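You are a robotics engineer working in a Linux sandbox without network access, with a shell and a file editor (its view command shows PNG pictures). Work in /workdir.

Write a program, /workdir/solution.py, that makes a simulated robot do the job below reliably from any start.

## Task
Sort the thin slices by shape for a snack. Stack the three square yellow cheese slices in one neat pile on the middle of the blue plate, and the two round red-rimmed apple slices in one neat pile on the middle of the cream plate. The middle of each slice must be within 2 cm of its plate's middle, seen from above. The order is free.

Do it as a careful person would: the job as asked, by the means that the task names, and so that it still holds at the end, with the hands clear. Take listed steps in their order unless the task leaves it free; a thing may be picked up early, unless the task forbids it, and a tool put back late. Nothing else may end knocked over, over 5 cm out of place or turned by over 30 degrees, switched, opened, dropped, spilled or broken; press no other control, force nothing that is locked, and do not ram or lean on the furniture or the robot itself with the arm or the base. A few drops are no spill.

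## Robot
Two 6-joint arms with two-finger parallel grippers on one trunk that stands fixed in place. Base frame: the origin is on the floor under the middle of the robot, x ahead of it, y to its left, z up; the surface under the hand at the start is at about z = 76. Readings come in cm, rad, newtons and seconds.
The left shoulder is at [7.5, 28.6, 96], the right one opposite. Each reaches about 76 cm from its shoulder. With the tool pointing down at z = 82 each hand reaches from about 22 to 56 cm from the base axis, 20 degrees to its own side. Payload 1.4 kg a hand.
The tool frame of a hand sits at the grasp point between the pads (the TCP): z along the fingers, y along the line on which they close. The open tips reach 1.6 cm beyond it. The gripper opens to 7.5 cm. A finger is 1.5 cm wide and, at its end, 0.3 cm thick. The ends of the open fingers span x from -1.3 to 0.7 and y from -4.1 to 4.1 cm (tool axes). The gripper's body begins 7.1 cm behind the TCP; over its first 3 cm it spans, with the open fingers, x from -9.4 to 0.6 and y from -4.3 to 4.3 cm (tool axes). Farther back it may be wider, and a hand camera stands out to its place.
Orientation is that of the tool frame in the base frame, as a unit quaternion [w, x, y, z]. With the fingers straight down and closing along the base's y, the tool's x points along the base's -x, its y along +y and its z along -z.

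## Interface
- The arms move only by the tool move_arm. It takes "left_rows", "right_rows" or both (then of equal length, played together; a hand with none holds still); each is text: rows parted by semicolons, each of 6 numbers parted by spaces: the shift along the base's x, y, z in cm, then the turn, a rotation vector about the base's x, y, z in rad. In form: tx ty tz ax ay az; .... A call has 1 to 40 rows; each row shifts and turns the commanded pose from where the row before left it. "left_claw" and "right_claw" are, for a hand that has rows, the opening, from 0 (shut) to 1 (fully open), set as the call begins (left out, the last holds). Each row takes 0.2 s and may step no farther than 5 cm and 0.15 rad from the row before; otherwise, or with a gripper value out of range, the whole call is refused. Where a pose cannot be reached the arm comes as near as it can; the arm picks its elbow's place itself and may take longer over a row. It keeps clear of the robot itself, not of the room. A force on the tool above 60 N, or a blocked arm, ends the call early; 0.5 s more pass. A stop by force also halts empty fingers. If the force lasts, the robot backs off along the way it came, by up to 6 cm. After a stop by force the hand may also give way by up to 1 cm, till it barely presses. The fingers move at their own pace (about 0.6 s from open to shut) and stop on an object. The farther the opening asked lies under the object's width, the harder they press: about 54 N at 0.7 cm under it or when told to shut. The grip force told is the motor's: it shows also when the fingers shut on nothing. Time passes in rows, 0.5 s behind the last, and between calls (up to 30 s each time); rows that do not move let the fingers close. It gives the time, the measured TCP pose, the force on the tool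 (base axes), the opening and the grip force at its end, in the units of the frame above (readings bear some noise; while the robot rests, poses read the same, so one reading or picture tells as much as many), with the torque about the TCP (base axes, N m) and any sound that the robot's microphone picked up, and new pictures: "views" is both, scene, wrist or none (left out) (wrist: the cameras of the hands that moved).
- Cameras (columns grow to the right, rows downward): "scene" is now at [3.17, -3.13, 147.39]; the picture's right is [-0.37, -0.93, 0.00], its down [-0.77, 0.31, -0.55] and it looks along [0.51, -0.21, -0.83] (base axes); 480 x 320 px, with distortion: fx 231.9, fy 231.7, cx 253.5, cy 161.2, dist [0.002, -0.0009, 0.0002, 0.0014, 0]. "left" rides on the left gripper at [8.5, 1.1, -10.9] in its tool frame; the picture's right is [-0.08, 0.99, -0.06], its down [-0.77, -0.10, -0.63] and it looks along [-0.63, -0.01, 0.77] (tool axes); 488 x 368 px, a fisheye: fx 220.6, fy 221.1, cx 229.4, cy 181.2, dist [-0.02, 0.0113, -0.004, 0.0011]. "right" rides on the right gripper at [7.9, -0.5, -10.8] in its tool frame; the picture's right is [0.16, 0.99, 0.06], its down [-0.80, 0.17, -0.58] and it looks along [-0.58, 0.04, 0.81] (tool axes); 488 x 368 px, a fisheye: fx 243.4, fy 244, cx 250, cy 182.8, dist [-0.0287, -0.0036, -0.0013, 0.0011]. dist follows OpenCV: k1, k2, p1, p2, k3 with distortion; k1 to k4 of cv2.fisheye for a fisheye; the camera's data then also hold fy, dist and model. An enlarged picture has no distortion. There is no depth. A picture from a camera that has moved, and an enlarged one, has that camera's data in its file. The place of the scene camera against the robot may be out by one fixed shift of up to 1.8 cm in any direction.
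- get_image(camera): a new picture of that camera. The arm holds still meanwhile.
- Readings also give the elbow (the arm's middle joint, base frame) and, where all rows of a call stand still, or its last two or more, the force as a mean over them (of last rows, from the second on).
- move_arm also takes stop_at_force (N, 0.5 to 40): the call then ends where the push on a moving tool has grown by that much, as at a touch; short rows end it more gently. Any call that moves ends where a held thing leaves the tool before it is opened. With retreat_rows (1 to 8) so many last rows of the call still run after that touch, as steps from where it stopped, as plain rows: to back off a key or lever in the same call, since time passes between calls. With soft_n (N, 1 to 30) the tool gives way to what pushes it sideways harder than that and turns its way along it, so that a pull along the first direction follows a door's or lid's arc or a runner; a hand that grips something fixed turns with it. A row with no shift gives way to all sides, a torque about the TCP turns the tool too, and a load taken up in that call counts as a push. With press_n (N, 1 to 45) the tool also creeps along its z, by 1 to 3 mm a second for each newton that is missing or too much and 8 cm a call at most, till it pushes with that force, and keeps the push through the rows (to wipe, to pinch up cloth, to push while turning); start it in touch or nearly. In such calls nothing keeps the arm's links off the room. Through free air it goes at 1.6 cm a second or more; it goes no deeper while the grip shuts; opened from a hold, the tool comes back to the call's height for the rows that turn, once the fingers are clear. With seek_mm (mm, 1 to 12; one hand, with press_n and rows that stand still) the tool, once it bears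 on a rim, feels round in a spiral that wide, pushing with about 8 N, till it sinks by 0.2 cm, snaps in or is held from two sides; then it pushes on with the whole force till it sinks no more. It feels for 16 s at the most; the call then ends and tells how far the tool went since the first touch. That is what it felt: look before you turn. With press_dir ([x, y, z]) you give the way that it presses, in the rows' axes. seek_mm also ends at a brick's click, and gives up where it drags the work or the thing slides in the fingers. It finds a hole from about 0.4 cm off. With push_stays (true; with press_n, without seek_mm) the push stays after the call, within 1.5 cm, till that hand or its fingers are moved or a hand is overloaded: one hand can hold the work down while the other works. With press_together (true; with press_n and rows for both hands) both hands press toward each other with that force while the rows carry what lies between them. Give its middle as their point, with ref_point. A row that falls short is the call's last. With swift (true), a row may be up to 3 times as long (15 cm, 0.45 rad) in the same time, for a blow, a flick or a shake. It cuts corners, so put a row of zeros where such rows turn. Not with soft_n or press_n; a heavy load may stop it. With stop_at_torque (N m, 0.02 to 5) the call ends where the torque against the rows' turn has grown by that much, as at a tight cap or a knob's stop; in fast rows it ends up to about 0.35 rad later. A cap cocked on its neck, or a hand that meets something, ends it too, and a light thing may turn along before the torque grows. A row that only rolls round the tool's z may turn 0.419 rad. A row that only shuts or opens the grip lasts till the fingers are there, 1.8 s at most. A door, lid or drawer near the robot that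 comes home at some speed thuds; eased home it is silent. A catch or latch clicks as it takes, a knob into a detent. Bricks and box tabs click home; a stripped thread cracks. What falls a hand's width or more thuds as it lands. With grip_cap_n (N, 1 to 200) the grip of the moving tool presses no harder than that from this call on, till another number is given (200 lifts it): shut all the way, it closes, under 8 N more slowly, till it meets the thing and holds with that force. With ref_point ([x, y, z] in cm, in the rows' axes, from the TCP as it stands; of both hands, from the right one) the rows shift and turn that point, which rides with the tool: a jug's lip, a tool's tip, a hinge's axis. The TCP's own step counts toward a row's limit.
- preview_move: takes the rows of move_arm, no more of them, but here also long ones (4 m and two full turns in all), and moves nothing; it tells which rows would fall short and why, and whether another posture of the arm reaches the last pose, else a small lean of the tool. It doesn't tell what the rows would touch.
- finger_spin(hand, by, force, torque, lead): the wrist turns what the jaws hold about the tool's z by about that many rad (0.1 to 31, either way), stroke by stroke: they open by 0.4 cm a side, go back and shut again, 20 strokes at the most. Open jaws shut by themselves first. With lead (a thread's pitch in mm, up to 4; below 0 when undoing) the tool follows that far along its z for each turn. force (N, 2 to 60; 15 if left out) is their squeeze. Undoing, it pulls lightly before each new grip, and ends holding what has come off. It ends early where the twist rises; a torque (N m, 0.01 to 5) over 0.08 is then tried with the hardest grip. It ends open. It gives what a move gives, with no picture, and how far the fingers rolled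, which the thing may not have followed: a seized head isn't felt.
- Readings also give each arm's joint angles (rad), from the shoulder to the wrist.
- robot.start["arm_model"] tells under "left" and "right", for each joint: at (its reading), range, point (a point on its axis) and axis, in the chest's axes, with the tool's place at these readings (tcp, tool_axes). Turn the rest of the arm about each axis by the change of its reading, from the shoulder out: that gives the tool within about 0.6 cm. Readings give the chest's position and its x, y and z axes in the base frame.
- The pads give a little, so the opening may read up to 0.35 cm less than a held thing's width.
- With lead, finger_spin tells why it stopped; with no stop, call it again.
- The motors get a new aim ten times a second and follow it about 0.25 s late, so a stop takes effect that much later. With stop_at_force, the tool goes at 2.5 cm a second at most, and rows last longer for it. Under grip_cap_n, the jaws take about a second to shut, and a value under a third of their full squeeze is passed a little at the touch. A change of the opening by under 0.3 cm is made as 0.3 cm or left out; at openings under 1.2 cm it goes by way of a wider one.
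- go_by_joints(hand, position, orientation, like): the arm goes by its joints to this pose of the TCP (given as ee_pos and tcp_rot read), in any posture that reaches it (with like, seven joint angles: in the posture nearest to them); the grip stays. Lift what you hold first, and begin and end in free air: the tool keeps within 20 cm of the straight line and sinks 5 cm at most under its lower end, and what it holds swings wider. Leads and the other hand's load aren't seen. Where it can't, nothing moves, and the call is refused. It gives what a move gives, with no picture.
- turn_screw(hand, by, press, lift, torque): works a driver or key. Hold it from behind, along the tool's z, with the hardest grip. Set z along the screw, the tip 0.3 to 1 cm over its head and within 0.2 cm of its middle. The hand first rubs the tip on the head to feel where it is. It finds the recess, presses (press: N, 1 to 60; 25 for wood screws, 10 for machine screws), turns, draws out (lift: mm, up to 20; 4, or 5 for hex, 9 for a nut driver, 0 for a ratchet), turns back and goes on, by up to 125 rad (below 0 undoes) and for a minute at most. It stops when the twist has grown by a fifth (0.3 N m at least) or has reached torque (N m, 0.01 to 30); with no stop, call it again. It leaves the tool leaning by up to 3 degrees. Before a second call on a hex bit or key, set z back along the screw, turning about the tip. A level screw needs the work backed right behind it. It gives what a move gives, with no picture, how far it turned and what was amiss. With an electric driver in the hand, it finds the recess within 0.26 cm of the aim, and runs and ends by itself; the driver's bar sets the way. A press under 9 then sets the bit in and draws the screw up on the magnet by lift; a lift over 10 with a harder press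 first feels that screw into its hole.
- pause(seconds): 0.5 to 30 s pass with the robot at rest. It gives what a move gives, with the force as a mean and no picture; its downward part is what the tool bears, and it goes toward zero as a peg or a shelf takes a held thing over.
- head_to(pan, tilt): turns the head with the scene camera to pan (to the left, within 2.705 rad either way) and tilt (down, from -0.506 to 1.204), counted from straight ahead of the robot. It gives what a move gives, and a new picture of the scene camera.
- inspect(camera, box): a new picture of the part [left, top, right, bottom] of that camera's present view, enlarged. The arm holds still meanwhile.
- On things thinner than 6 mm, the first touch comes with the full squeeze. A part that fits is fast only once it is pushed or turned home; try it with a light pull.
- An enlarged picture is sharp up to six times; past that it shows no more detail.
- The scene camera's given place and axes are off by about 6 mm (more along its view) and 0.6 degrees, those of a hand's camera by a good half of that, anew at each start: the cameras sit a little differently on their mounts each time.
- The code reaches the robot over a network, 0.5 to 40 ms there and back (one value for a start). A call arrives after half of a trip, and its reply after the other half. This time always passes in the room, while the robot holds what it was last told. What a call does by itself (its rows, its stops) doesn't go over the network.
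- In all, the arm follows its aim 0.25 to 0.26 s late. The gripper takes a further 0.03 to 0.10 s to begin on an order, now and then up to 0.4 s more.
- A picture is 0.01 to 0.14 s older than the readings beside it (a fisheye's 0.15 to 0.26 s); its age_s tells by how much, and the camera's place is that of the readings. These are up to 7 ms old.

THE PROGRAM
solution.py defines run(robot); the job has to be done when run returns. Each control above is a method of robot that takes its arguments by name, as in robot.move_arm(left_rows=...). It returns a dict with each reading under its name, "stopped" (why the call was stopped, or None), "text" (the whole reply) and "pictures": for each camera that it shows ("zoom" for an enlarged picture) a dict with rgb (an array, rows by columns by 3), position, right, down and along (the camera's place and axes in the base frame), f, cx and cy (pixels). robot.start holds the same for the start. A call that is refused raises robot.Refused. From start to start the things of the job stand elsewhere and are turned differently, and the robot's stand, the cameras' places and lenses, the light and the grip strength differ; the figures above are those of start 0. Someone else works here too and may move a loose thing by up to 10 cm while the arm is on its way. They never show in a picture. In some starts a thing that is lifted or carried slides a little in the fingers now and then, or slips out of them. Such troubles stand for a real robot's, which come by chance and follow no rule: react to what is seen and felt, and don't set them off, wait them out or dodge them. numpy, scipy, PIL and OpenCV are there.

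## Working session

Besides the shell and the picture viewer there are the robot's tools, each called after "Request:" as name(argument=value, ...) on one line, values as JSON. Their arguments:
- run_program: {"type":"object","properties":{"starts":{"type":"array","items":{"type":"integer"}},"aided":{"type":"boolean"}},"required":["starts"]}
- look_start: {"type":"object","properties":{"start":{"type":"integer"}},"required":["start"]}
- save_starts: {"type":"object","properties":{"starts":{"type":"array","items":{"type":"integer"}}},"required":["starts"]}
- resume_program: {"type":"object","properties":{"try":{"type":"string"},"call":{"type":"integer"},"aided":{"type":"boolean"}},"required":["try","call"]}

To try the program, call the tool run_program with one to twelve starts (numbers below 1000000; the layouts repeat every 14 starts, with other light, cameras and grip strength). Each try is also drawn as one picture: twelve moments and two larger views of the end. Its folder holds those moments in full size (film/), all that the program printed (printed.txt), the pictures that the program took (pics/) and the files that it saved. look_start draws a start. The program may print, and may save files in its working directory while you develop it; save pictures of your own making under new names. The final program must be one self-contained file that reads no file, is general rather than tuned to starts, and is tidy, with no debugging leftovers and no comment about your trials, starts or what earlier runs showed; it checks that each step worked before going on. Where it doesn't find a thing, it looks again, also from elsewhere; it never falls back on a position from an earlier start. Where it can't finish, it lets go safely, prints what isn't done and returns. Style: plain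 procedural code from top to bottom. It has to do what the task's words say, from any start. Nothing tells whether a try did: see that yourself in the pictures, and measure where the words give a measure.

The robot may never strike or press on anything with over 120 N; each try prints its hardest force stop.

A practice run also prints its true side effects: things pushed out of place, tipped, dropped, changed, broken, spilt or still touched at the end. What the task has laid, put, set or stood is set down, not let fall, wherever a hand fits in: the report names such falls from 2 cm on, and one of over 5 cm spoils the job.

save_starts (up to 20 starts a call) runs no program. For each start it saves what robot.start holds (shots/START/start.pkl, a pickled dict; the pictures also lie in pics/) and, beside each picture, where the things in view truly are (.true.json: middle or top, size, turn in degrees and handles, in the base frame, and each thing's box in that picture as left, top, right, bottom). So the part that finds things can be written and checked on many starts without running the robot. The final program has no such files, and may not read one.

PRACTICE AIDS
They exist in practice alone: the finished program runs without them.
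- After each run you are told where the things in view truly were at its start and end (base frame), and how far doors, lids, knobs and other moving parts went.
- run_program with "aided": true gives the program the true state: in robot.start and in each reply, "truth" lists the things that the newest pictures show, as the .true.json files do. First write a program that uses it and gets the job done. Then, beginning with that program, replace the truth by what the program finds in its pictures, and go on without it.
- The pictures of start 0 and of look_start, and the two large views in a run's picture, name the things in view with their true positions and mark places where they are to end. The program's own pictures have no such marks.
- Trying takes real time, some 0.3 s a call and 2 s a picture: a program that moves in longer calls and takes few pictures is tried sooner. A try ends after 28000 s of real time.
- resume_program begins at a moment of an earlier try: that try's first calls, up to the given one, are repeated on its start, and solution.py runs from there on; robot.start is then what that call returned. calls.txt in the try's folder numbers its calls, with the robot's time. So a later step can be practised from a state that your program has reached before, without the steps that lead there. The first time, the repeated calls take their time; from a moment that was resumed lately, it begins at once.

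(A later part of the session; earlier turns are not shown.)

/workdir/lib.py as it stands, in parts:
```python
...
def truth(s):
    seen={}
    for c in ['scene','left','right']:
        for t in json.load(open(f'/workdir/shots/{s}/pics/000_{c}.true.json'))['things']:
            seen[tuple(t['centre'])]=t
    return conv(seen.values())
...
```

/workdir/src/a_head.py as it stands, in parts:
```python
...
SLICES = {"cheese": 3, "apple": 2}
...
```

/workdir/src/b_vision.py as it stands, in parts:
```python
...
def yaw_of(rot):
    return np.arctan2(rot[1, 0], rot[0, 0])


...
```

View /workdir/o.png

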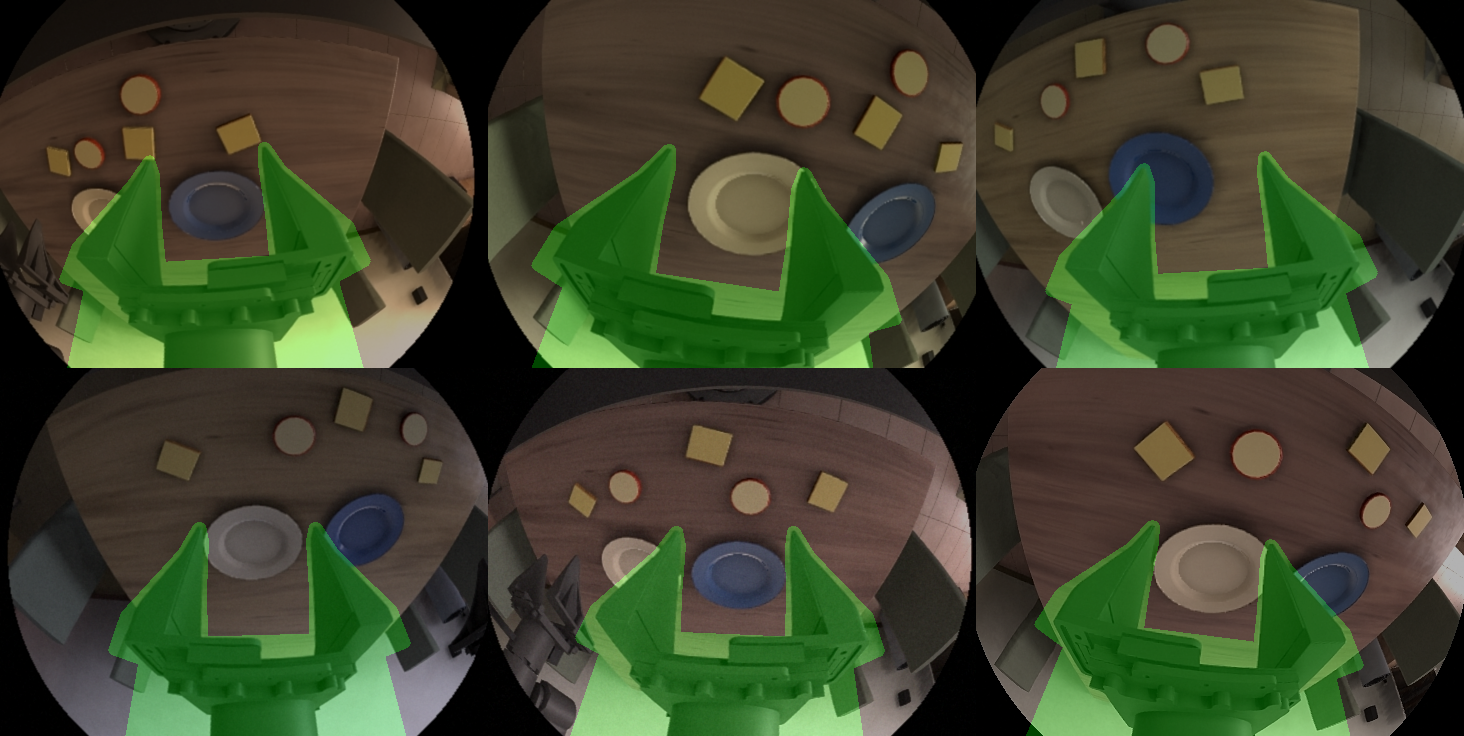

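```bash
cd /workdir; ls; ls runs | tail; echo; cat src/a_head.py; cat src/b_vision.py
```

```text
base.py
dev.py
exp.py
feat.pkl
fing.py
fing2.py
geo.py
lib.py
m_scene.png
m_w.png
mont.py
o.png
o2.png
ov.py
pics
runs
shots
show.py
solution.py
src
start0
t1.py
t2.py
t3.py
t4.py
t5.py
002_start0
003_start3
007_start1
007_start6
008_start1
008_start6
008_start9

"""Stack the cheese slices on the blue plate and the apple slices on the cream plate.

The head camera tells roughly where everything lies. The hand cameras, calibrated against
their own fingertips, then measure each slice and plate relative to the hand. Lengths are
in cm. The pose of a slice or plate is that of the middle of its top face or rim.
"""
import cv2
import numpy as np
from scipy.ndimage import gaussian_filter1d, maximum_filter, uniform_filter1d
from scipy.spatial.transform import Rotation

UP = np.array([0.0, 0.0, 1.0])
TABLE_GUESS = 76.0

SLICES = {"cheese": 3, "apple": 2}
PLATE_FOR = {"cheese": "blue", "apple": "cream"}
CHEESE_HALF = np.array([2.9, 2.6])
APPLE_RADIUS = 3.2
FLESH_RADIUS = 2.96
PLATE_RADIUS = 9.55
HEIGHT = {"cheese": 0.8, "apple": 0.9, "blue": 2.15, "cream": 2.15}
# Mixes of red, green and blue in which each kind stands out from what is around it.
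CHANNEL = {"cheese": [0.5, 0.9, -0.6], "apple": [-0.3, 1.2, 0.1],
           "blue": [-1.0, 0.0, 1.0], "cream": [0.2, 0.4, 0.4]}

# One finger's outline as its hand's camera sees it: tool axes, y from the pad outward.
FINGER = np.array([[0.68, 1.36, -2.67], [0.68, 0.745, -1.19], [0.68, 0.26, 1.53],
                   [0.68, 0.0, 1.53], [-0.61, 0.0, 1.53], [-2.64, 0.0, -1.27]])


# ---------------------------------------------------------------- geometry

def turn(vector):
    return cv2.Rodrigues(np.asarray(vector, float))[0]


def turn_vector(matrix):
    return Rotation.from_matrix(matrix).as_rotvec()


def yaw_of(rot):
    return np.arctan2(rot[1, 0], rot[0, 0])


def tilt_between(a, b):
    return np.arccos(np.clip(a[:, 2] @ b[:, 2], -1, 1))


def apart(a, b):
    """Distance seen from above."""
    return np.hypot(a[0] - b[0], a[1] - b[1])


def along_chain(corners, counts):
    """Evenly spread points on a chain of corners, and the chain's direction at each."""
    points, tangents = [], []
    for a, b, n in zip(corners[:-1], corners[1:], counts):
        points.append(a + (b - a) * ((np.arange(n) + 0.5) / n)[:, None])
        tangents.append(np.tile((b - a) / np.linalg.norm(b - a), (n, 1)))
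    return np.vstack(points), np.vstack(tangents)


def outline(kind):
    """Points and directions round a thing's top, anticlockwise, in its own frame."""
    if kind == "cheese":
        signs = np.array([[1, 1], [-1, 1], [-1, -1], [1, -1], [1, 1]])
        return along_chain(np.c_[signs * CHEESE_HALF, np.zeros(5)], [16] * 4)
    radius, n = (FLESH_RADIUS, 64) if kind == "apple" else (PLATE_RADIUS, 128)
    a = np.arange(n) * 2 * np.pi / n
    return radius * np.c_[np.cos(a), np.sin(a), 0 * a], np.c_[-np.sin(a), np.cos(a), 0 * a]


def finger_outline(width):
    corners = FINGER + [0, width / 2, 0]
    points, tangents = along_chain(corners, [6, 14, 3, 6, 14])
    return np.vstack([points, points * [1, -1, 1]]), np.vstack([tangents, tangents * [-1, 1, -1]])


# ---------------------------------------------------------------- seeing

def camera_of(picture):
    u, _, vt = np.linalg.svd(np.array([picture["right"], picture["down"], picture["along"]], float).T)
    cam = dict(picture, axes=u @ vt, position=np.array(picture["position"], float))
    cam["image"] = cv2.GaussianBlur(picture["rgb"].astype(np.float32), (0, 0), 0.6)
    cam["blocked"] = np.zeros(picture["rgb"].shape[:2], np.float32)
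    return cam


def project(cam, points):
    x, y, z = np.moveaxis((points - cam["position"]) @ cam["axes"], -1, 0)
    k = cam.get("dist")
    if cam.get("model") == "fisheye":
        r = np.hypot(x, y) + 1e-9
        t = np.arctan2(r, z)
        scale = t * np.polyval([k[3], k[2], k[1], k[0], 1], t * t) / r
        a, b = x * scale, y * scale
    else:
        a, b = x / np.maximum(z, 0.1), y / np.maximum(z, 0.1)
        if k is not None:
            r2 = np.minimum(a * a + b * b, 3.0)
            scale = np.polyval([k[4], k[1], k[0], 1], r2)
            a, b = (a * scale + 2 * k[2] * a * b + k[3] * (r2 + 2 * a * a),
                    b * scale + 2 * k[3] * a * b + k[2] * (r2 + 2 * b * b))
    return np.stack([cam["f"] * a + cam["cx"], cam.get("fy", cam["f"]) * b + cam["cy"]], -1)


def sample(image, pixels):
    pixels = pixels.astype(np.float32).reshape(len(pixels), -1, 2)
    return cv2.remap(image, pixels, None, cv2.INTER_LINEAR, borderMode=cv2.BORDER_REPLICATE)


def in_view(cam, pixels):
    rows, columns = cam["blocked"].shape
    inside = np.all((pixels > 3) & (pixels < [columns - 4, rows - 4]), axis=-1)
    if cam.get("model") == "fisheye":
        inside &= np.hypot(pixels[..., 0] - cam["cx"], pixels[..., 1] - cam["cy"]) < 0.93 * cam["f"]
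    return inside & (sample(cam["blocked"], pixels).reshape(inside.shape) == 0)


def block(cam, points):
    """Mark the part of the picture that a body with these corners hides."""
    hull = cv2.convexHull(np.round(project(cam, points)).astype(np.int32))
    cv2.fillConvexPoly(cam["blocked"], hull, 1.0)
    cv2.polylines(cam["blocked"], [hull], True, 1.0, 7)


def pixels_and_normals(cam, points, tangents):
    pixels = project(cam, points)
    ahead = project(cam, points + 0.01 * tangents) - pixels
    ahead /= np.linalg.norm(ahead, axis=1)[:, None] + 1e-12
    return pixels, np.c_[-ahead[:, 1], ahead[:, 0]]


def find_edges(cam, pixels, normals, reach, innermost):
    """How far out along each normal the picture's edge lies, and how strong it is."""
    steps = np.arange(-reach - 2, reach + 2.01, 0.25)
    colours = sample(cam["image"], pixels[:, None] + steps[:, None] * normals[:, None])
    slope = 4 * gaussian_filter1d(uniform_filter1d(colours, 3, axis=0), 2.0, axis=1, order=1)
    strength = np.linalg.norm(slope, axis=2)
    peaks = (strength >= np.roll(strength, 1, 1)) & (strength > np.roll(strength, -1, 1))
    strength = (strength * peaks)[:, 8:-8]
    steps = steps[8:-8]
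    if innermost:
        best = np.argmax(strength >= np.maximum(4.0, 0.22 * strength.max(1))[:, None], axis=1)
    else:
        best = np.argmax(strength * np.exp(-0.5 * (steps / reach) ** 2), axis=1)
    return steps[best], strength[np.arange(len(best)), best]


def fit_outline(cam, model, pos, rot, spread, reaches, innermost=False):
    """Move a rigid outline onto the picture's edges.

    spread tells how far it may shift (x, y, z) and turn (about x, y, z) from the given pose;
    reaches, how far from the outline an edge is sought in each round.
    """
    first_pos, first_rot = pos, rot
    prior = np.diag(1 / np.square(spread))
    for reach in reaches:
        per_cm = cam["f"] / np.linalg.norm(pos - cam["position"])
        pixels, normals = pixels_and_normals(cam, pos + model[0] @ rot.T, model[1] @ rot.T)
        offsets, strength = find_edges(cam, pixels, normals, max(2.0, reach * per_cm), innermost)
        edges = pixels + offsets[:, None] * normals
        visible = in_view(cam, pixels)
        usable = visible & (strength > 2.5)
        slack = max(0.7, 0.06 * per_cm)
        for width in (3, 2, 1):
            arms = model[0] @ rot.T
            pixels = project(cam, pos + arms)
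            misses = np.sum((edges - pixels) * normals, axis=1)
            by_shift = np.stack([np.sum((project(cam, pos + arms + 0.01 * axis) - pixels) * normals, axis=1)
                                 for axis in np.eye(3)], axis=1) / 0.01
            jacobian = np.hstack([by_shift, np.cross(arms, by_shift)])
            scale = max(slack, width * reach * per_cm / 5)
            weights = usable / (1 + (misses / scale) ** 2) ** 2 / (3 * slack) ** 2
            strayed = np.r_[pos - first_pos, turn_vector(rot @ first_rot.T)]
            step = np.linalg.solve(jacobian.T * weights @ jacobian + prior,
                                   jacobian.T @ (weights * misses) - prior @ strayed)
            pos, rot = pos + step[:3], turn(step[3:]) @ rot
    agreement = usable / (1 + (misses / slack) ** 2)
    return {"pos": pos, "rot": rot, "seen": visible.mean(),
            "support": np.sum(agreement > 0.3) / max(visible.sum(), 1),
            "merit": (agreement.sum() - strayed @ prior @ strayed) / max(visible.sum(), 1)}


def propose(cam, kind, centre, half, heights, level, count):
    """The likeliest poses of a kind in a square around centre, on planes at these heights."""
    cell = 0.5 if kind in ("blue", "cream") else 0.25
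    points, tangents = outline(kind)
    size = int(np.linalg.norm(points, axis=1).max() / cell) + 2
    ticks = np.arange(-int(half / cell) - size, int(half / cell) + size + 1) * cell
    yaws = np.radians(np.arange(0, 180, 10) if kind == "cheese" else [0])
    found = []
    for height in heights:
        grid = centre + np.stack(np.broadcast_arrays(ticks[:, None], ticks, height), -1) @ level.T
        pixels = project(cam, grid)
        plane = np.log(sample(cam["image"], pixels) + 25) @ np.float32(CHANNEL[kind])
        plane = cv2.GaussianBlur(plane, (0, 0), 1.0)
        slopes = np.array(np.gradient(plane))
        slopes *= in_view(cam, pixels) / (np.hypot(*slopes) + 0.04)
        scores = []
        for yaw in yaws:
            rot = turn(yaw * UP)
            cells = tuple((np.round(points @ rot.T / cell)[:, :2].astype(int) + size).T)
            inward = np.cross(UP, tangents @ rot.T)
            score = 0
            for axis in (0, 1):
                kernel = np.zeros((2 * size + 1,) * 2, np.float32)
                np.add.at(kernel, cells, inward[:, axis] / len(points))
                score = score + cv2.filter2D(slopes[axis], -1, kernel)
            scores.append(score[size:-size, size:-size])
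        best = np.max(scores, axis=0)
        for i, j in np.argwhere((best == maximum_filter(best, size)) & (best > 0.1)):
            yaw = yaws[np.argmax([score[i, j] for score in scores])]
            found.append((best[i, j], grid[i + size, j + size], level @ turn(yaw * UP)))
    kept = []
    for _, pos, rot in sorted(found, key=lambda f: -f[0]):
        near = size * cell * 0.6 * cam["f"] / np.linalg.norm(pos - cam["position"])
        if all(np.linalg.norm(project(cam, pos) - project(cam, other)) > near * 0.6 for other, _ in kept):
            kept.append((pos, rot))
        if len(kept) == count:
            break
    return kept


def measure(cam, kind, pos, rot, tilt_spread, height_spread=2.0):
    """Fit a thing's pose from a guess. The cheese is not quite square: try it both ways."""
    spread = [2.0, 2.0, height_spread, tilt_spread, tilt_spread, 0.3]
    fits = [fit_outline(cam, outline(kind), pos, rot @ turn(angle * UP), spread,
                        (0.55, 0.4, 0.25, 0.2, 0.15), innermost=kind in SLICES)
            for angle in ((0, np.pi / 2) if kind == "cheese" else (0,))]
    thing = dict(max(fits, key=lambda fit: fit["merit"]), kind=kind)
    thing["range"] = np.linalg.norm(thing["pos"] - cam["position"])
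    return thing


def ring_colours(cam, thing, scales):
    """Log colours on copies of a thing's outline, scaled about its middle: point, scale, colour."""
    arms = outline(thing["kind"])[0] @ thing["rot"].T
    pixels = project(cam, thing["pos"] + arms[:, None] * np.array(scales)[:, None])
    return np.log(sample(cam["image"], pixels) + 10)[in_view(cam, pixels).all(axis=1)]


def features(cam, thing):
    colours = ring_colours(cam, thing, [0.5, 0.75, 0.85, 1.0, 1.04, 1.08, 1.15])
    if len(colours) < 10: return None
    inside = np.median(colours[:, 2], axis=0)
    outside = np.median(colours[:, 6], axis=0)
    redness = colours[:, 3:6, 0] - colours[:, 3:6, 1]
    return dict(rim=np.median(redness.max(axis=1)) - (inside[0] - inside[1]),
                yellow=(inside[0] + inside[1]) / 2 - inside[2], rg=inside[0]-inside[1],
                bright=inside[1] - outside[1], blue=(inside[2] - inside[0]) - (outside[2] - outside[0]),
                uneven=np.percentile(np.abs(colours[:, :2] - inside).max(axis=2), 80))
```

```bash
cd /workdir; cat src/c_arm.py; echo ------; cat exp.py; echo ------; cat dev.py; echo -----; cat lib.py; echo -----; cat t2.py; echo -----; cat t4.py
```

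```text
# ---------------------------------------------------------------- the arms

JOINTS = [0, 1, 3, 4, 5, 6]
# How far each joint's aim has to lead it before it moves, until that has been felt.
PLAY = np.array([0.002, 0.007, 0.006, 0.003, 0.002, 0.002])


def new_arm(robot, hand):
    arm = {"robot": robot, "hand": hand, "model": robot.start["arm_model"][hand],
           "chest": np.array(robot.start["chest position"], float), "lead": np.array([-PLAY, PLAY]),
           "camera_shifts": []}
    read(arm, robot.start)
    arm["aim"] = arm["pos"], arm["rot"]
    return arm


def read(arm, reply):
    hand = arm["hand"]
    w, x, y, z = reply[hand + "_tcp_rot"]
    arm["pos"] = np.array(reply[hand + "_ee_pos"], float)
    arm["rot"] = Rotation.from_quat([x, y, z, w]).as_matrix()
    arm["joints"] = np.array(reply[hand + "_joint angles"], float)[JOINTS]
    arm["width"] = reply[hand + "_width"]
    arm["force"] = np.array(reply[hand + "_ft_force"], float)


def kinematics(arm, joints):
    """The tool's place, its axes and the arm's Jacobian at these joint angles."""
    model = arm["model"]
    rot, shift, axes, points = np.eye(3), arm["chest"], [], []
    for j, angle in zip(JOINTS, joints):
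        axes.append(rot @ model["axis"][j])
        points.append(rot @ model["point"][j] + shift)
        rot = turn(axes[-1] * (angle - model["at"][j])) @ rot
        shift = points[-1] - rot @ model["point"][j]
    pos = rot @ model["tcp"] + shift
    jacobian = np.vstack([np.cross(axes, pos - np.array(points)).T, np.array(axes).T])
    return pos, rot @ np.array(model["tool_axes"]).T, jacobian


def difference(pose, other):
    return np.r_[pose[0] - other[0], turn_vector(pose[1] @ other[1].T)]


def tool_axes(heading, pitch):
    """Fingers down, leaning by pitch toward heading, and closing level across it."""
    return turn(heading * UP) @ turn([0, np.pi - pitch, 0])


def play_rows(arm, poses, **options):
    """Move the aim through these poses; tells whether the arm went all the way."""
    hand = arm["hand"]
    rows = [difference(b, a) for a, b in zip([arm["aim"]] + poses, poses)]
    options[hand + "_rows"] = "; ".join(" ".join(f"{v:.5f}" for v in row) for row in rows)
    reply = arm["robot"].move_arm(**options)
    read(arm, reply)
    whole = not reply["stopped"] and "out of reach" not in reply["text"]
    arm["aim"] = poses[-1] if whole else (arm["pos"], arm["rot"])
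    return whole


def between(first, last, shares):
    step = difference(last, first)
    return [(first[0] + s * step[:3], turn(s * step[3:]) @ first[1]) for s in shares]


def glide(arm, pos, rot, pace=3.0):
    """Go straight to a pose, easing in and out."""
    step = difference((pos, rot), arm["aim"])
    n = int(np.ceil(1.6 * max(np.linalg.norm(step[:3]) / pace, np.linalg.norm(step[3:]) / 0.14))) + 1
    poses = between(arm["aim"], (pos, rot), (1 - np.cos(np.pi * np.arange(1, n + 1) / n)) / 2)
    return all(play_rows(arm, poses[i:i + 40]) for i in range(0, n, 40))


def nudge(arm, pos, rot):
    """One short, slow move to a pose, each joint's aim leading it by what its friction takes."""
    before = arm["joints"]
    jacobian = kinematics(arm, before)[2]
    wanted = np.linalg.solve(jacobian, difference((pos, rot), (arm["pos"], arm["rot"])))
    lead = np.linalg.solve(jacobian, difference(arm["aim"], (arm["pos"], arm["rot"])))
    way = (wanted > 0).astype(int), np.arange(6)
    moving = np.abs(wanted) > 0.001
    extra = jacobian @ np.where(moving, arm["lead"][way], lead - wanted)
    aim = pos + extra[:3], turn(extra[3:]) @ rot
    step = difference(aim, arm["aim"])
    n = int(min(30, 2 + max(np.linalg.norm(step[:3]) / 0.5, np.linalg.norm(step[3:]) / 0.03)))
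    if not play_rows(arm, between(arm["aim"], aim, np.arange(1, n + 1) / n)):
        return False
    lead = np.linalg.solve(kinematics(arm, arm["joints"])[2], difference(aim, (arm["pos"], arm["rot"])))
    arm["lead"][way] = np.where(moving, np.clip(lead, -4 * PLAY, 4 * PLAY), arm["lead"][way])
    return True
------
def nudge2(arm,pos,rot,play,gain,dead):
    jacobian = kinematics(arm, arm["joints"])[2]
    here=(arm["pos"], arm["rot"])
    wanted = np.linalg.solve(jacobian, difference((pos, rot), here))
    lead = np.linalg.solve(jacobian, difference(arm["aim"], here))
    way=np.sign(wanted)
    new=np.where(np.abs(wanted)>dead, gain*wanted+way*np.maximum(way*lead,play), lead)
    extra=jacobian@(new-wanted)
    aim = pos + extra[:3], turn(extra[3:]) @ rot
    step = difference(aim, arm["aim"])
    n = int(min(30, 2 + max(np.linalg.norm(step[:3]) / 0.4, np.linalg.norm(step[3:]) / 0.03)))
    return play_rows(arm, between(arm["aim"], aim, np.arange(1, n + 1) / n))
def run(robot):
    for hand,sg in(('left',1),('right',-1)):
        arm=new_arm(robot,hand)
        glide(arm,np.array([25,45*sg,98.]),tool_axes(.6*sg,0))
        if sg==1: L=arm
    D=np.array([.0015,.0015,.0015,.002,.003,.005])
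    S={'A':lambda p,R:nudge2(L,p,R,-np.ones(6),1,0),
       'B':lambda p,R:nudge2(L,p,R,np.array([.001,.008,.004,.002,.001,.001]),1,D),
       'B7':lambda p,R:nudge2(L,p,R,np.array([.001,.008,.004,.002,.001,.001]),.8,D),
       'B0':lambda p,R:nudge2(L,p,R,np.array([0,.004,0.002,0,0,0]),1,D*0)}
    res={k:[] for k in S}
    for p,hd,pt in (([30,12,85.],-.3,.3),([52,8,85.],-.4,.4),([28,-2,85.],-1.3,.2),([38,22,85],.5,.3)):
      for name,f in S.items():
        p=np.array(p); R=tool_axes(hd,pt); H=turn(hd*UP)
        glide(L,p+[0,0,6],R); glide(L,p+[0,0,1],R)
        out=[]
        for k,d in enumerate(([0,0,0],[.3,-.3,-.2],[.1,0,-1.4],[.1,0,-2.2])):
            E=[]
            for i in range(7):
                f(p+d,R); e=H.T@(L['pos']-p-d); E.append(e)
                if (np.abs(e)<[.2,.12,.12]).all(): break
            E=np.array(E); out.append((i+1,abs(E[:,1]).max(),-E[:,2].min()))
        res[name]+=out; print(name,np.array(out).ravel())
    for k,v in res.items():
        v=np.array(v); print(k,'mean its',v[:,0].mean(),'fails',(v[:,0]==7).sum(),'ymax',v[:,1].mean(),v[:,1].max(),'under',v[:,2].mean(),v[:,2].max())
------

import pickle as _pk
np.set_printoptions(precision=2,suppress=True,linewidth=220)
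class _Log:
    def __init__(s,r): s.r=r; s.start=r.start; s.Refused=r.Refused; s.log=[('start',{},r.start)]
    def __getattr__(s,n):
        def f(**k):
            o=getattr(s.r,n)(**k); s.log.append((n,k,o)); return o
        return f
_run=run
def run(robot):
    L=_Log(robot)
    try: _run(L)
    finally: _pk.dump(L.log,open('log.pkl','wb'))
-----
import glob
for f in sorted(glob.glob('/workdir/src/*.py')): exec(compile(open(f).read(),f,'exec'))
import pickle,json
np.set_printoptions(precision=2,suppress=True,linewidth=220)
def truth(s):
    seen={}
    for c in ['scene','left','right']:
        for t in json.load(open(f'/workdir/shots/{s}/pics/000_{c}.true.json'))['things']:
            seen[tuple(t['centre'])]=t
    return conv(seen.values())
def conv(ts):
    out=[]; ts=list(ts)
    pl=sorted([t for t in ts if 'plate' in t['name']],key=lambda t:-t['centre'][1])
    for t in ts:
        k='cheese' if 'cheese' in t['name'] else 'apple' if 'apple' in t['name'] else ('blue' if t is pl[0] else 'cream')
        out.append(dict(kind=k,pos=np.array([*t['centre'][:2],t['foot_top_z'][1]]),rot=turn(np.radians(t['yaw'])*UP)))
    return out
def draw(cam,things,k=2,col=(0,255,0),im=None):
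    if im is None: im=cv2.resize(cam['rgb'][:,:,::-1],None,fx=k,fy=k,interpolation=cv2.INTER_CUBIC)
    for t in things:
        P=t['pos']+outline(t['kind'])[0]@t['rot'].T
        for p in project(cam,P): cv2.circle(im,tuple(np.round((p+.5)*k-.5).astype(int).tolist()),1,col,-1)
    return im
def tool(r,h):
    q=r[h+'_tcp_rot']; return np.array(r[h+'_ee_pos'],float),Rotation.from_quat([*q[1:],q[0]]).as_matrix()
-----
from lib import *
from scipy.optimize import least_squares
import sys
def calib(cam,r,h):
    p,R=tool(r,h); P,T=finger_outline(r[h+'_width']); 
    px,n=pixels_and_normals(cam,p+P@R.T,T@R.T)
    sh=np.stack(np.meshgrid(np.arange(-1,1.01,.1),np.arange(-1,1.01,.1),np.arange(-2.1,2.11,.3)),-1).reshape(-1,3)@cam['axes'].T
    g=project(cam,p+P@R.T+sh[:,None])
    e=np.linalg.norm(sample(cam['image'],g+n)-sample(cam['image'],g-n),axis=2)
    d=sh[np.argmax(np.sqrt(e).mean(1))]
    f=fit_outline(cam,(P,T),p+d,R,[1,1,1,.001,.001,.001],(.2,.12,.1))
    return R.T@(f['pos']-p),f['support']
def truecam(r,h,T0):
    cam=camera_of(r['pictures'][h]); p,R=tool(r,h)
    d,sup=calib(cam,r,h); cam['position']=cam['position']-R@d
    F=[]
    for t in T0:
        if not in_view(cam,project(cam,t['pos'][None]))[0] or np.linalg.norm(t['pos']-cam['position'])>50: continue
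        c=propose(cam,t['kind'],t['pos'],4.5,(-2,0,2),np.eye(3),1)
        if not c: continue
        f=fit_outline(cam,outline(t['kind']),c[0][0],c[0][1],[2,2,2,.08,.08,.3],(.5,.35,.25,.2,.15),t['kind'] in('cheese','apple'))
        if f['support']>.7 and f['seen']>.9: F.append((t,f))
    if len(F)<4: return None
    def mk(x): return dict(cam,position=cam['position']+x[:3],axes=turn(x[3:6])@cam['axes'])
    o=least_squares(lambda x:np.concatenate([project(mk(x),t['pos'])-project(cam,f['pos']) for t,f in F]),np.zeros(6),loss='cauchy',f_scale=1)
    if np.abs(o.fun).max()>2.5: return None
    x=o.x; out=[]
    for reach in (.3,.2,.2):
        c=mk(x); E=[]
        for t,f in F:
            P,T=outline(t['kind']); P=t['pos']+P@t['rot'].T; T=T@t['rot'].T
            px,n=pixels_and_normals(c,P,T); pc=c['f']/np.linalg.norm(t['pos']-c['position'])
            off,st=find_edges(c,px,n,max(2.5,reach*pc),t['kind'] in('cheese','apple'))
            E.append((P,np.cross(T,UP),px+off[:,None]*n,n))
        def res(y): return np.concatenate([((project(mk(y),P+y[6+i]*O)-e)*n).sum(1) for i,(P,O,e,n) in enumerate(E)])
        o=least_squares(res,np.r_[x,np.zeros(len(E))],loss='cauchy',f_scale=.5); x=o.x[:6]
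    c=mk(x); Rr=turn(x[3:6]); dp=c['position']+Rr@(p-cam['position'])-p
    return c,dp,np.degrees(x[3:6]),[(t['kind'],np.linalg.norm(t['pos']-c['position']),o.x[6+i]) for i,(t,f) in enumerate(F)]
if __name__=='__main__':
    S=[];D=[]
    for s in range(74):
        st=pickle.load(open(f'shots/{s}/start.pkl','rb'))
        for h in('left','right'):
            o=truecam(st,h,truth(s))
            if o: S+=o[3]; D.append(np.r_[o[1],o[2]])
    D=np.array(D); print(len(D),'tcp err mean',D.mean(0),'sd',D.std(0),'max',abs(D).max(0))
    for run,s in(('002_start0',0),('003_start3',3)):
        for l in pickle.load(open(f'runs/{run}/log.pkl','rb')):
            if l['tag']=='view':
                o=truecam(l['r'],l['h'],truth(s))
                if o: S+=o[3]; print(s,l['h'],l['r'][l['h']+'_joint angles'],o[1],o[2])
    for k in HEIGHT:
        for a,b in((10,22),(22,30),(30,40),(40,50)):
            v=[x[2] for x in S if x[0]==k and a<=x[1]<b]
            if v: print(k,a,b,len(v),'%.3f %.3f'%(np.median(v),np.std(v)))
-----
from lib import *
from t2 import calib,truecam
def block_hand(cam,p,R,w):
    for sg in (1,-1):
        for part in ([[0.68,0,1.53],[0.68,0.26,1.53],[-0.61,0,1.53],[0.68,.75,-1.2],[-2.64,0,-1.27],[0.68,0,-1.2]],
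                     [[0.68,.75,-1.2],[-2.64,0,-1.27],[0.68,0,-1.2],[0.68,2.8,-5.6],[-6.5,0,-6.5],[0.68,0,-7.5],[0.68,2.8,-7.5]]):
            block(cam,p+((np.array(part)+[0,w/2,0])*[1,sg,1])@R.T)
    block(cam,p+np.array([[x,y,z] for x in(0.6,-9.4) for y in(-5,5) for z in(-6.8,-12)])@R.T)
if __name__=='__main__':
    out=[]; ims=[]
    for s in range(74):
        st=pickle.load(open(f'shots/{s}/start.pkl','rb')); T0=truth(s); z=T0[0]['pos'][2]-HEIGHT[T0[0]['kind']]
        for h in('left','right','scene'):
            cam=camera_of(st['pictures'][h]); ref=cam; centre=np.array([42,0,z]); half=32
            if h!='scene':
                o=truecam(st,h,T0)
                if not o: continue
                ref=o[0]; p,R=tool(st,h); d,_=calib(cam,st,h); cam['position']=cam['position']-R@d
                block_hand(cam,p,R,7.5); centre=np.array([p[0]+3,p[1],z]); half=22
                if len(ims)<6: ims.append((cam['rgb'][:,:,::-1]*.7+cam['blocked'][...,None]*[0,70,0]).astype(np.uint8))
            for kind in HEIGHT:
                hits=set()
                for pos,rot in propose(cam,kind,centre+HEIGHT[kind]*UP,half,(-2,0,2) if h!='scene' else (0,),np.eye(3),6 if kind in SLICES else 3):
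                    t=measure(cam,kind,pos,rot,.08 if h!='scene' else .02)
                    lab='none'
                    for i,g in enumerate(T0):
                        if np.linalg.norm(project(ref,g['pos'])-project(cam,t['pos']))<(2 if h!='scene' else 3.5)*cam['f']/t['range']: lab=g['kind']
                    f=features(cam,t)
                    if f: out.append(dict(f,s=s,h=h,kind=kind,lab=lab,**{k:t[k] for k in('support','seen','merit','range')}))
    pickle.dump(out,open('feat.pkl','wb')); cv2.imwrite('o.png',np.vstack([np.hstack(ims[:3]),np.hstack(ims[3:])]))
```

View /workdir/start0/pics/000_scene.png

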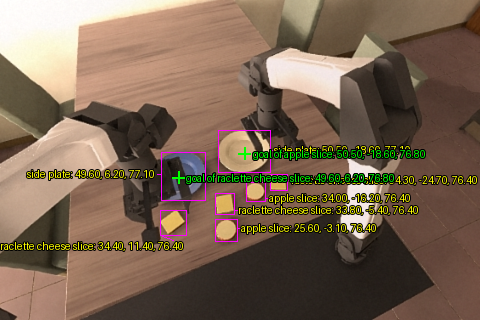

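View /workdir/o.png

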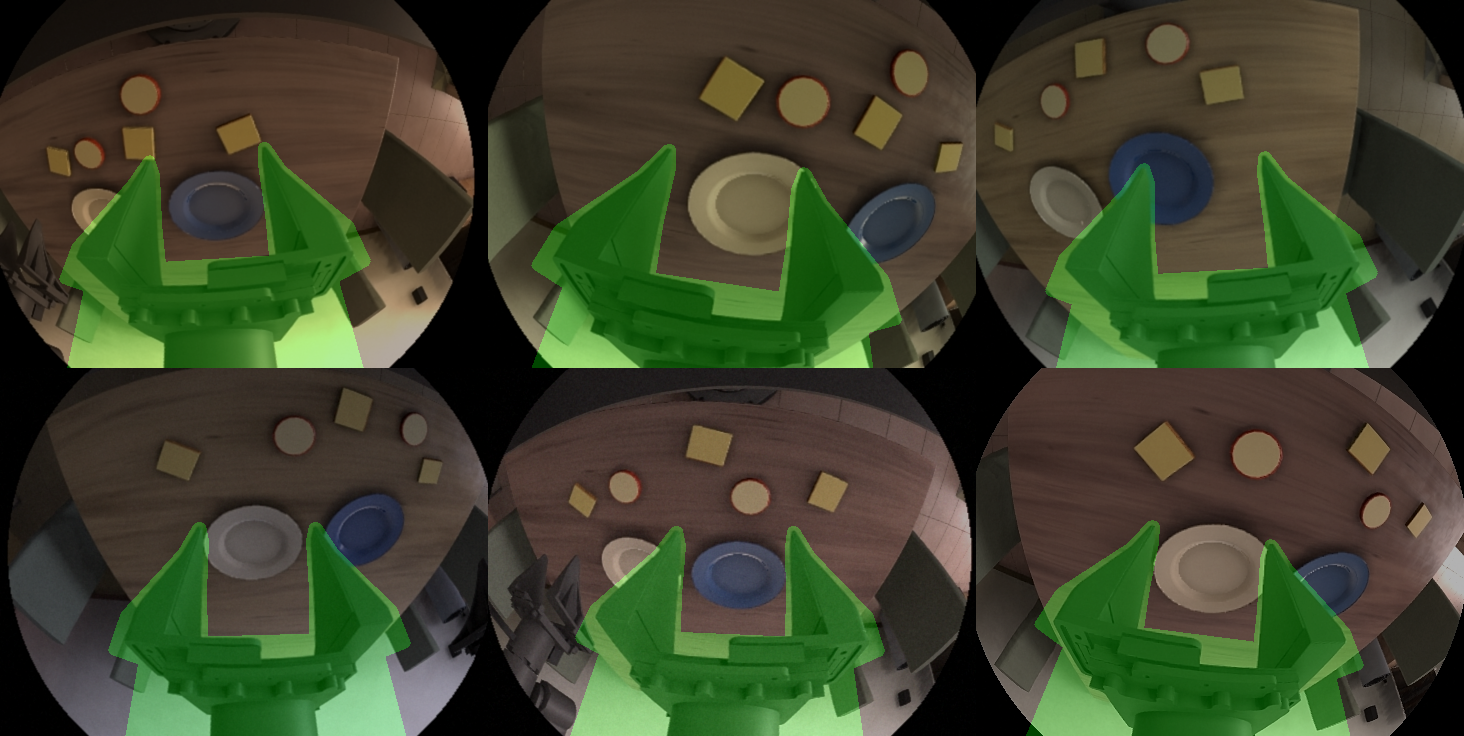

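```bash
cd /workdir; cat shots/0/pics/000_scene.true.json | head -c 3000; echo; python -c "
from lib import *
for s in range(14):
    print(s,' '.join('%s(%.0f,%.0f,%.0f)'%(t['kind'][:2],t['pos'][0],t['pos'][1],np.degrees(yaw_of(t['rot']))) for t in sorted(truth(s),key=lambda t:(t['kind'] in SLICES,-t['pos'][1]))))
st=pickle.load(open('shots/0/start.pkl','rb')); print(st['arm_model']['left'])
"
```

```text
{"time_s": 0.0, "things": [{"name": "raclette cheese slice", "centre": [34.4, 11.4, 76.4], "size": [5.8, 5.2, 0.8], "yaw": 109.0, "tilt": 0, "foot_top_z": [76.0, 76.8], "box": [160, 210, 186, 235]}, {"name": "side plate", "centre": [49.6, 6.2, 77.1], "size": [19.0, 19.0, 2.2], "yaw": -176.0, "tilt": 0, "foot_top_z": [76.0, 78.1], "box": [161, 152, 205, 200]}, {"name": "raclette cheese slice", "centre": [33.8, -5.4, 76.4], "size": [5.8, 5.2, 0.8], "yaw": 169.0, "tilt": 0, "foot_top_z": [76.0, 76.8], "box": [215, 193, 234, 214]}, {"name": "raclette cheese slice", "centre": [34.3, -24.7, 76.4], "size": [5.8, 5.2, 0.8], "yaw": 157.0, "tilt": 0, "foot_top_z": [76.0, 76.8], "box": [270, 174, 287, 190]}, {"name": "apple slice", "centre": [25.6, -3.1, 76.4], "size": [6.4, 6.4, 0.9], "yaw": -177.0, "tilt": 0, "foot_top_z": [76.0, 76.9], "box": [215, 219, 237, 241]}, {"name": "side plate", "centre": [50.5, -18.6, 77.1], "size": [19.0, 19.0, 2.2], "yaw": 178.0, "tilt": 0, "foot_top_z": [76.0, 78.1], "box": [218, 130, 270, 172]}, {"name": "apple slice", "centre": [34.0, -16.2, 76.4], "size": [6.4, 6.4, 0.9], "yaw": 165.0, "tilt": 0, "foot_top_z": [76.0, 76.9], "box": [246, 182, 265, 201]}]}
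0 bl(50,6,-176) cr(50,-19,178) ch(34,11,109) ap(26,-3,-177) ch(34,-5,169) ap(34,-16,165) ch(34,-25,157)
1 bl(47,13,-93) cr(51,-10,-164) ch(31,25,97) ap(24,17,-180) ch(24,4,-7) ap(29,-4,151) ch(33,-22,63)
2 bl(51,5,165) cr(50,-16,91) ch(32,20,163) ap(33,7,-167) ch(25,1,-108) ap(31,-14,130) ch(33,-26,46)
3 bl(51,15,-162) cr(50,-9,-174) ch(36,22,-123) ap(36,10,-14) ch(34,2,176) ap(31,-6,-7) ch(36,-18,-168)
4 bl(54,20,76) cr(53,-5,-163) ch(30,30,14) ap(26,15,58) ch(29,5,136) ap(33,-6,-85) ch(39,-16,-12)
5 bl(55,16,-79) cr(51,-8,-175) ch(34,17,119) ap(25,14,-66) ch(29,3,-24) ap(31,-6,-102) ch(33,-17,-41)
6 bl(48,9,161) cr(50,-14,-179) ch(31,14,-178) ap(28,4,174) ch(20,-8,-5) ap(28,-15,165) ch(36,-25,59)
7 bl(59,17,-167) cr(52,-6,164) ch(36,32,-20) ap(26,23,21) ch(28,5,-178) ap(28,-4,-38) ch(36,-12,174)
8 bl(50,14,-65) cr(53,-10,-180) ch(35,21,-169) ap(27,12,112) ch(30,2,-7) ap(26,-11,-147) ch(35,-13,-1)
9 bl(53,18,107) cr(53,-3,-174) ch(34,27,168) ap(29,16,-97) ch(24,4,-174) ap(33,-2,-103) ch(40,-21,51)
10 bl(55,8,59) cr(45,-16,175) ch(33,16,110) ap(29,7,-40) ch(32,-2,156) ap(23,-11,-107) ch(30,-17,97)
11 bl(58,12,179) cr(55,-10,166) ch(42,22,153) ap(42,12,-165) ch(34,8,61) ap(40,-7,-165) ch(40,-18,-96)
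12 bl(58,3,-169) cr(56,-21,176) ch(47,20,24) ap(43,4,-30) ch(32,-6,30) ap(34,-16,147) ch(40,-28,102)
13 bl(47,8,-1) cr(49,-13,-178) ch(32,12,-100) ap(25,11,-37) ch(28,-3,-56) ap(34,-15,0) ch(32,-25,51)
{'at': [0.74927, 0.24906, 0.0, 1.55631, 1.33046, 1.56312, 0.7463], 'range': [[-2.58309, 3.01942], [-1.53589, 2.05949], [0.0, 0.0], [0.03491, 3.05433], [-1.53589, 1.53589], [0.03491, 3.10669], [-2.05949, 2.05949]], 'point': [[6.0, 30.0, -4.09], [7.46, 28.64, 0.0], [7.46, 28.64, 0.0], [12.23, 24.2, 25.59], [30.7, 7.02, 25.73], [33.62, 4.31, 18.35], [30.73, 6.96, 14.8]], 'axis': [[0.0, 0.0, -1.0], [0.6811, 0.7322, 0.0], [0.0, 0.0, 0.0], [0.6811, 0.7322, 0.0], [0.6811, 0.7322, 0.0], [0.7322, -0.6811, 0.0057], [0.0011, 0.0095, 1.0]], 'slides': [False, False, False, False, False, False, False], 'tcp': [26.31, 6.85, 1.7], 'tool_axes': [[-1.0, 0.0029, 0.001], [0.0029, 1.0, -0.0095], [-0.0011, -0.0095, -1.0]]}
```

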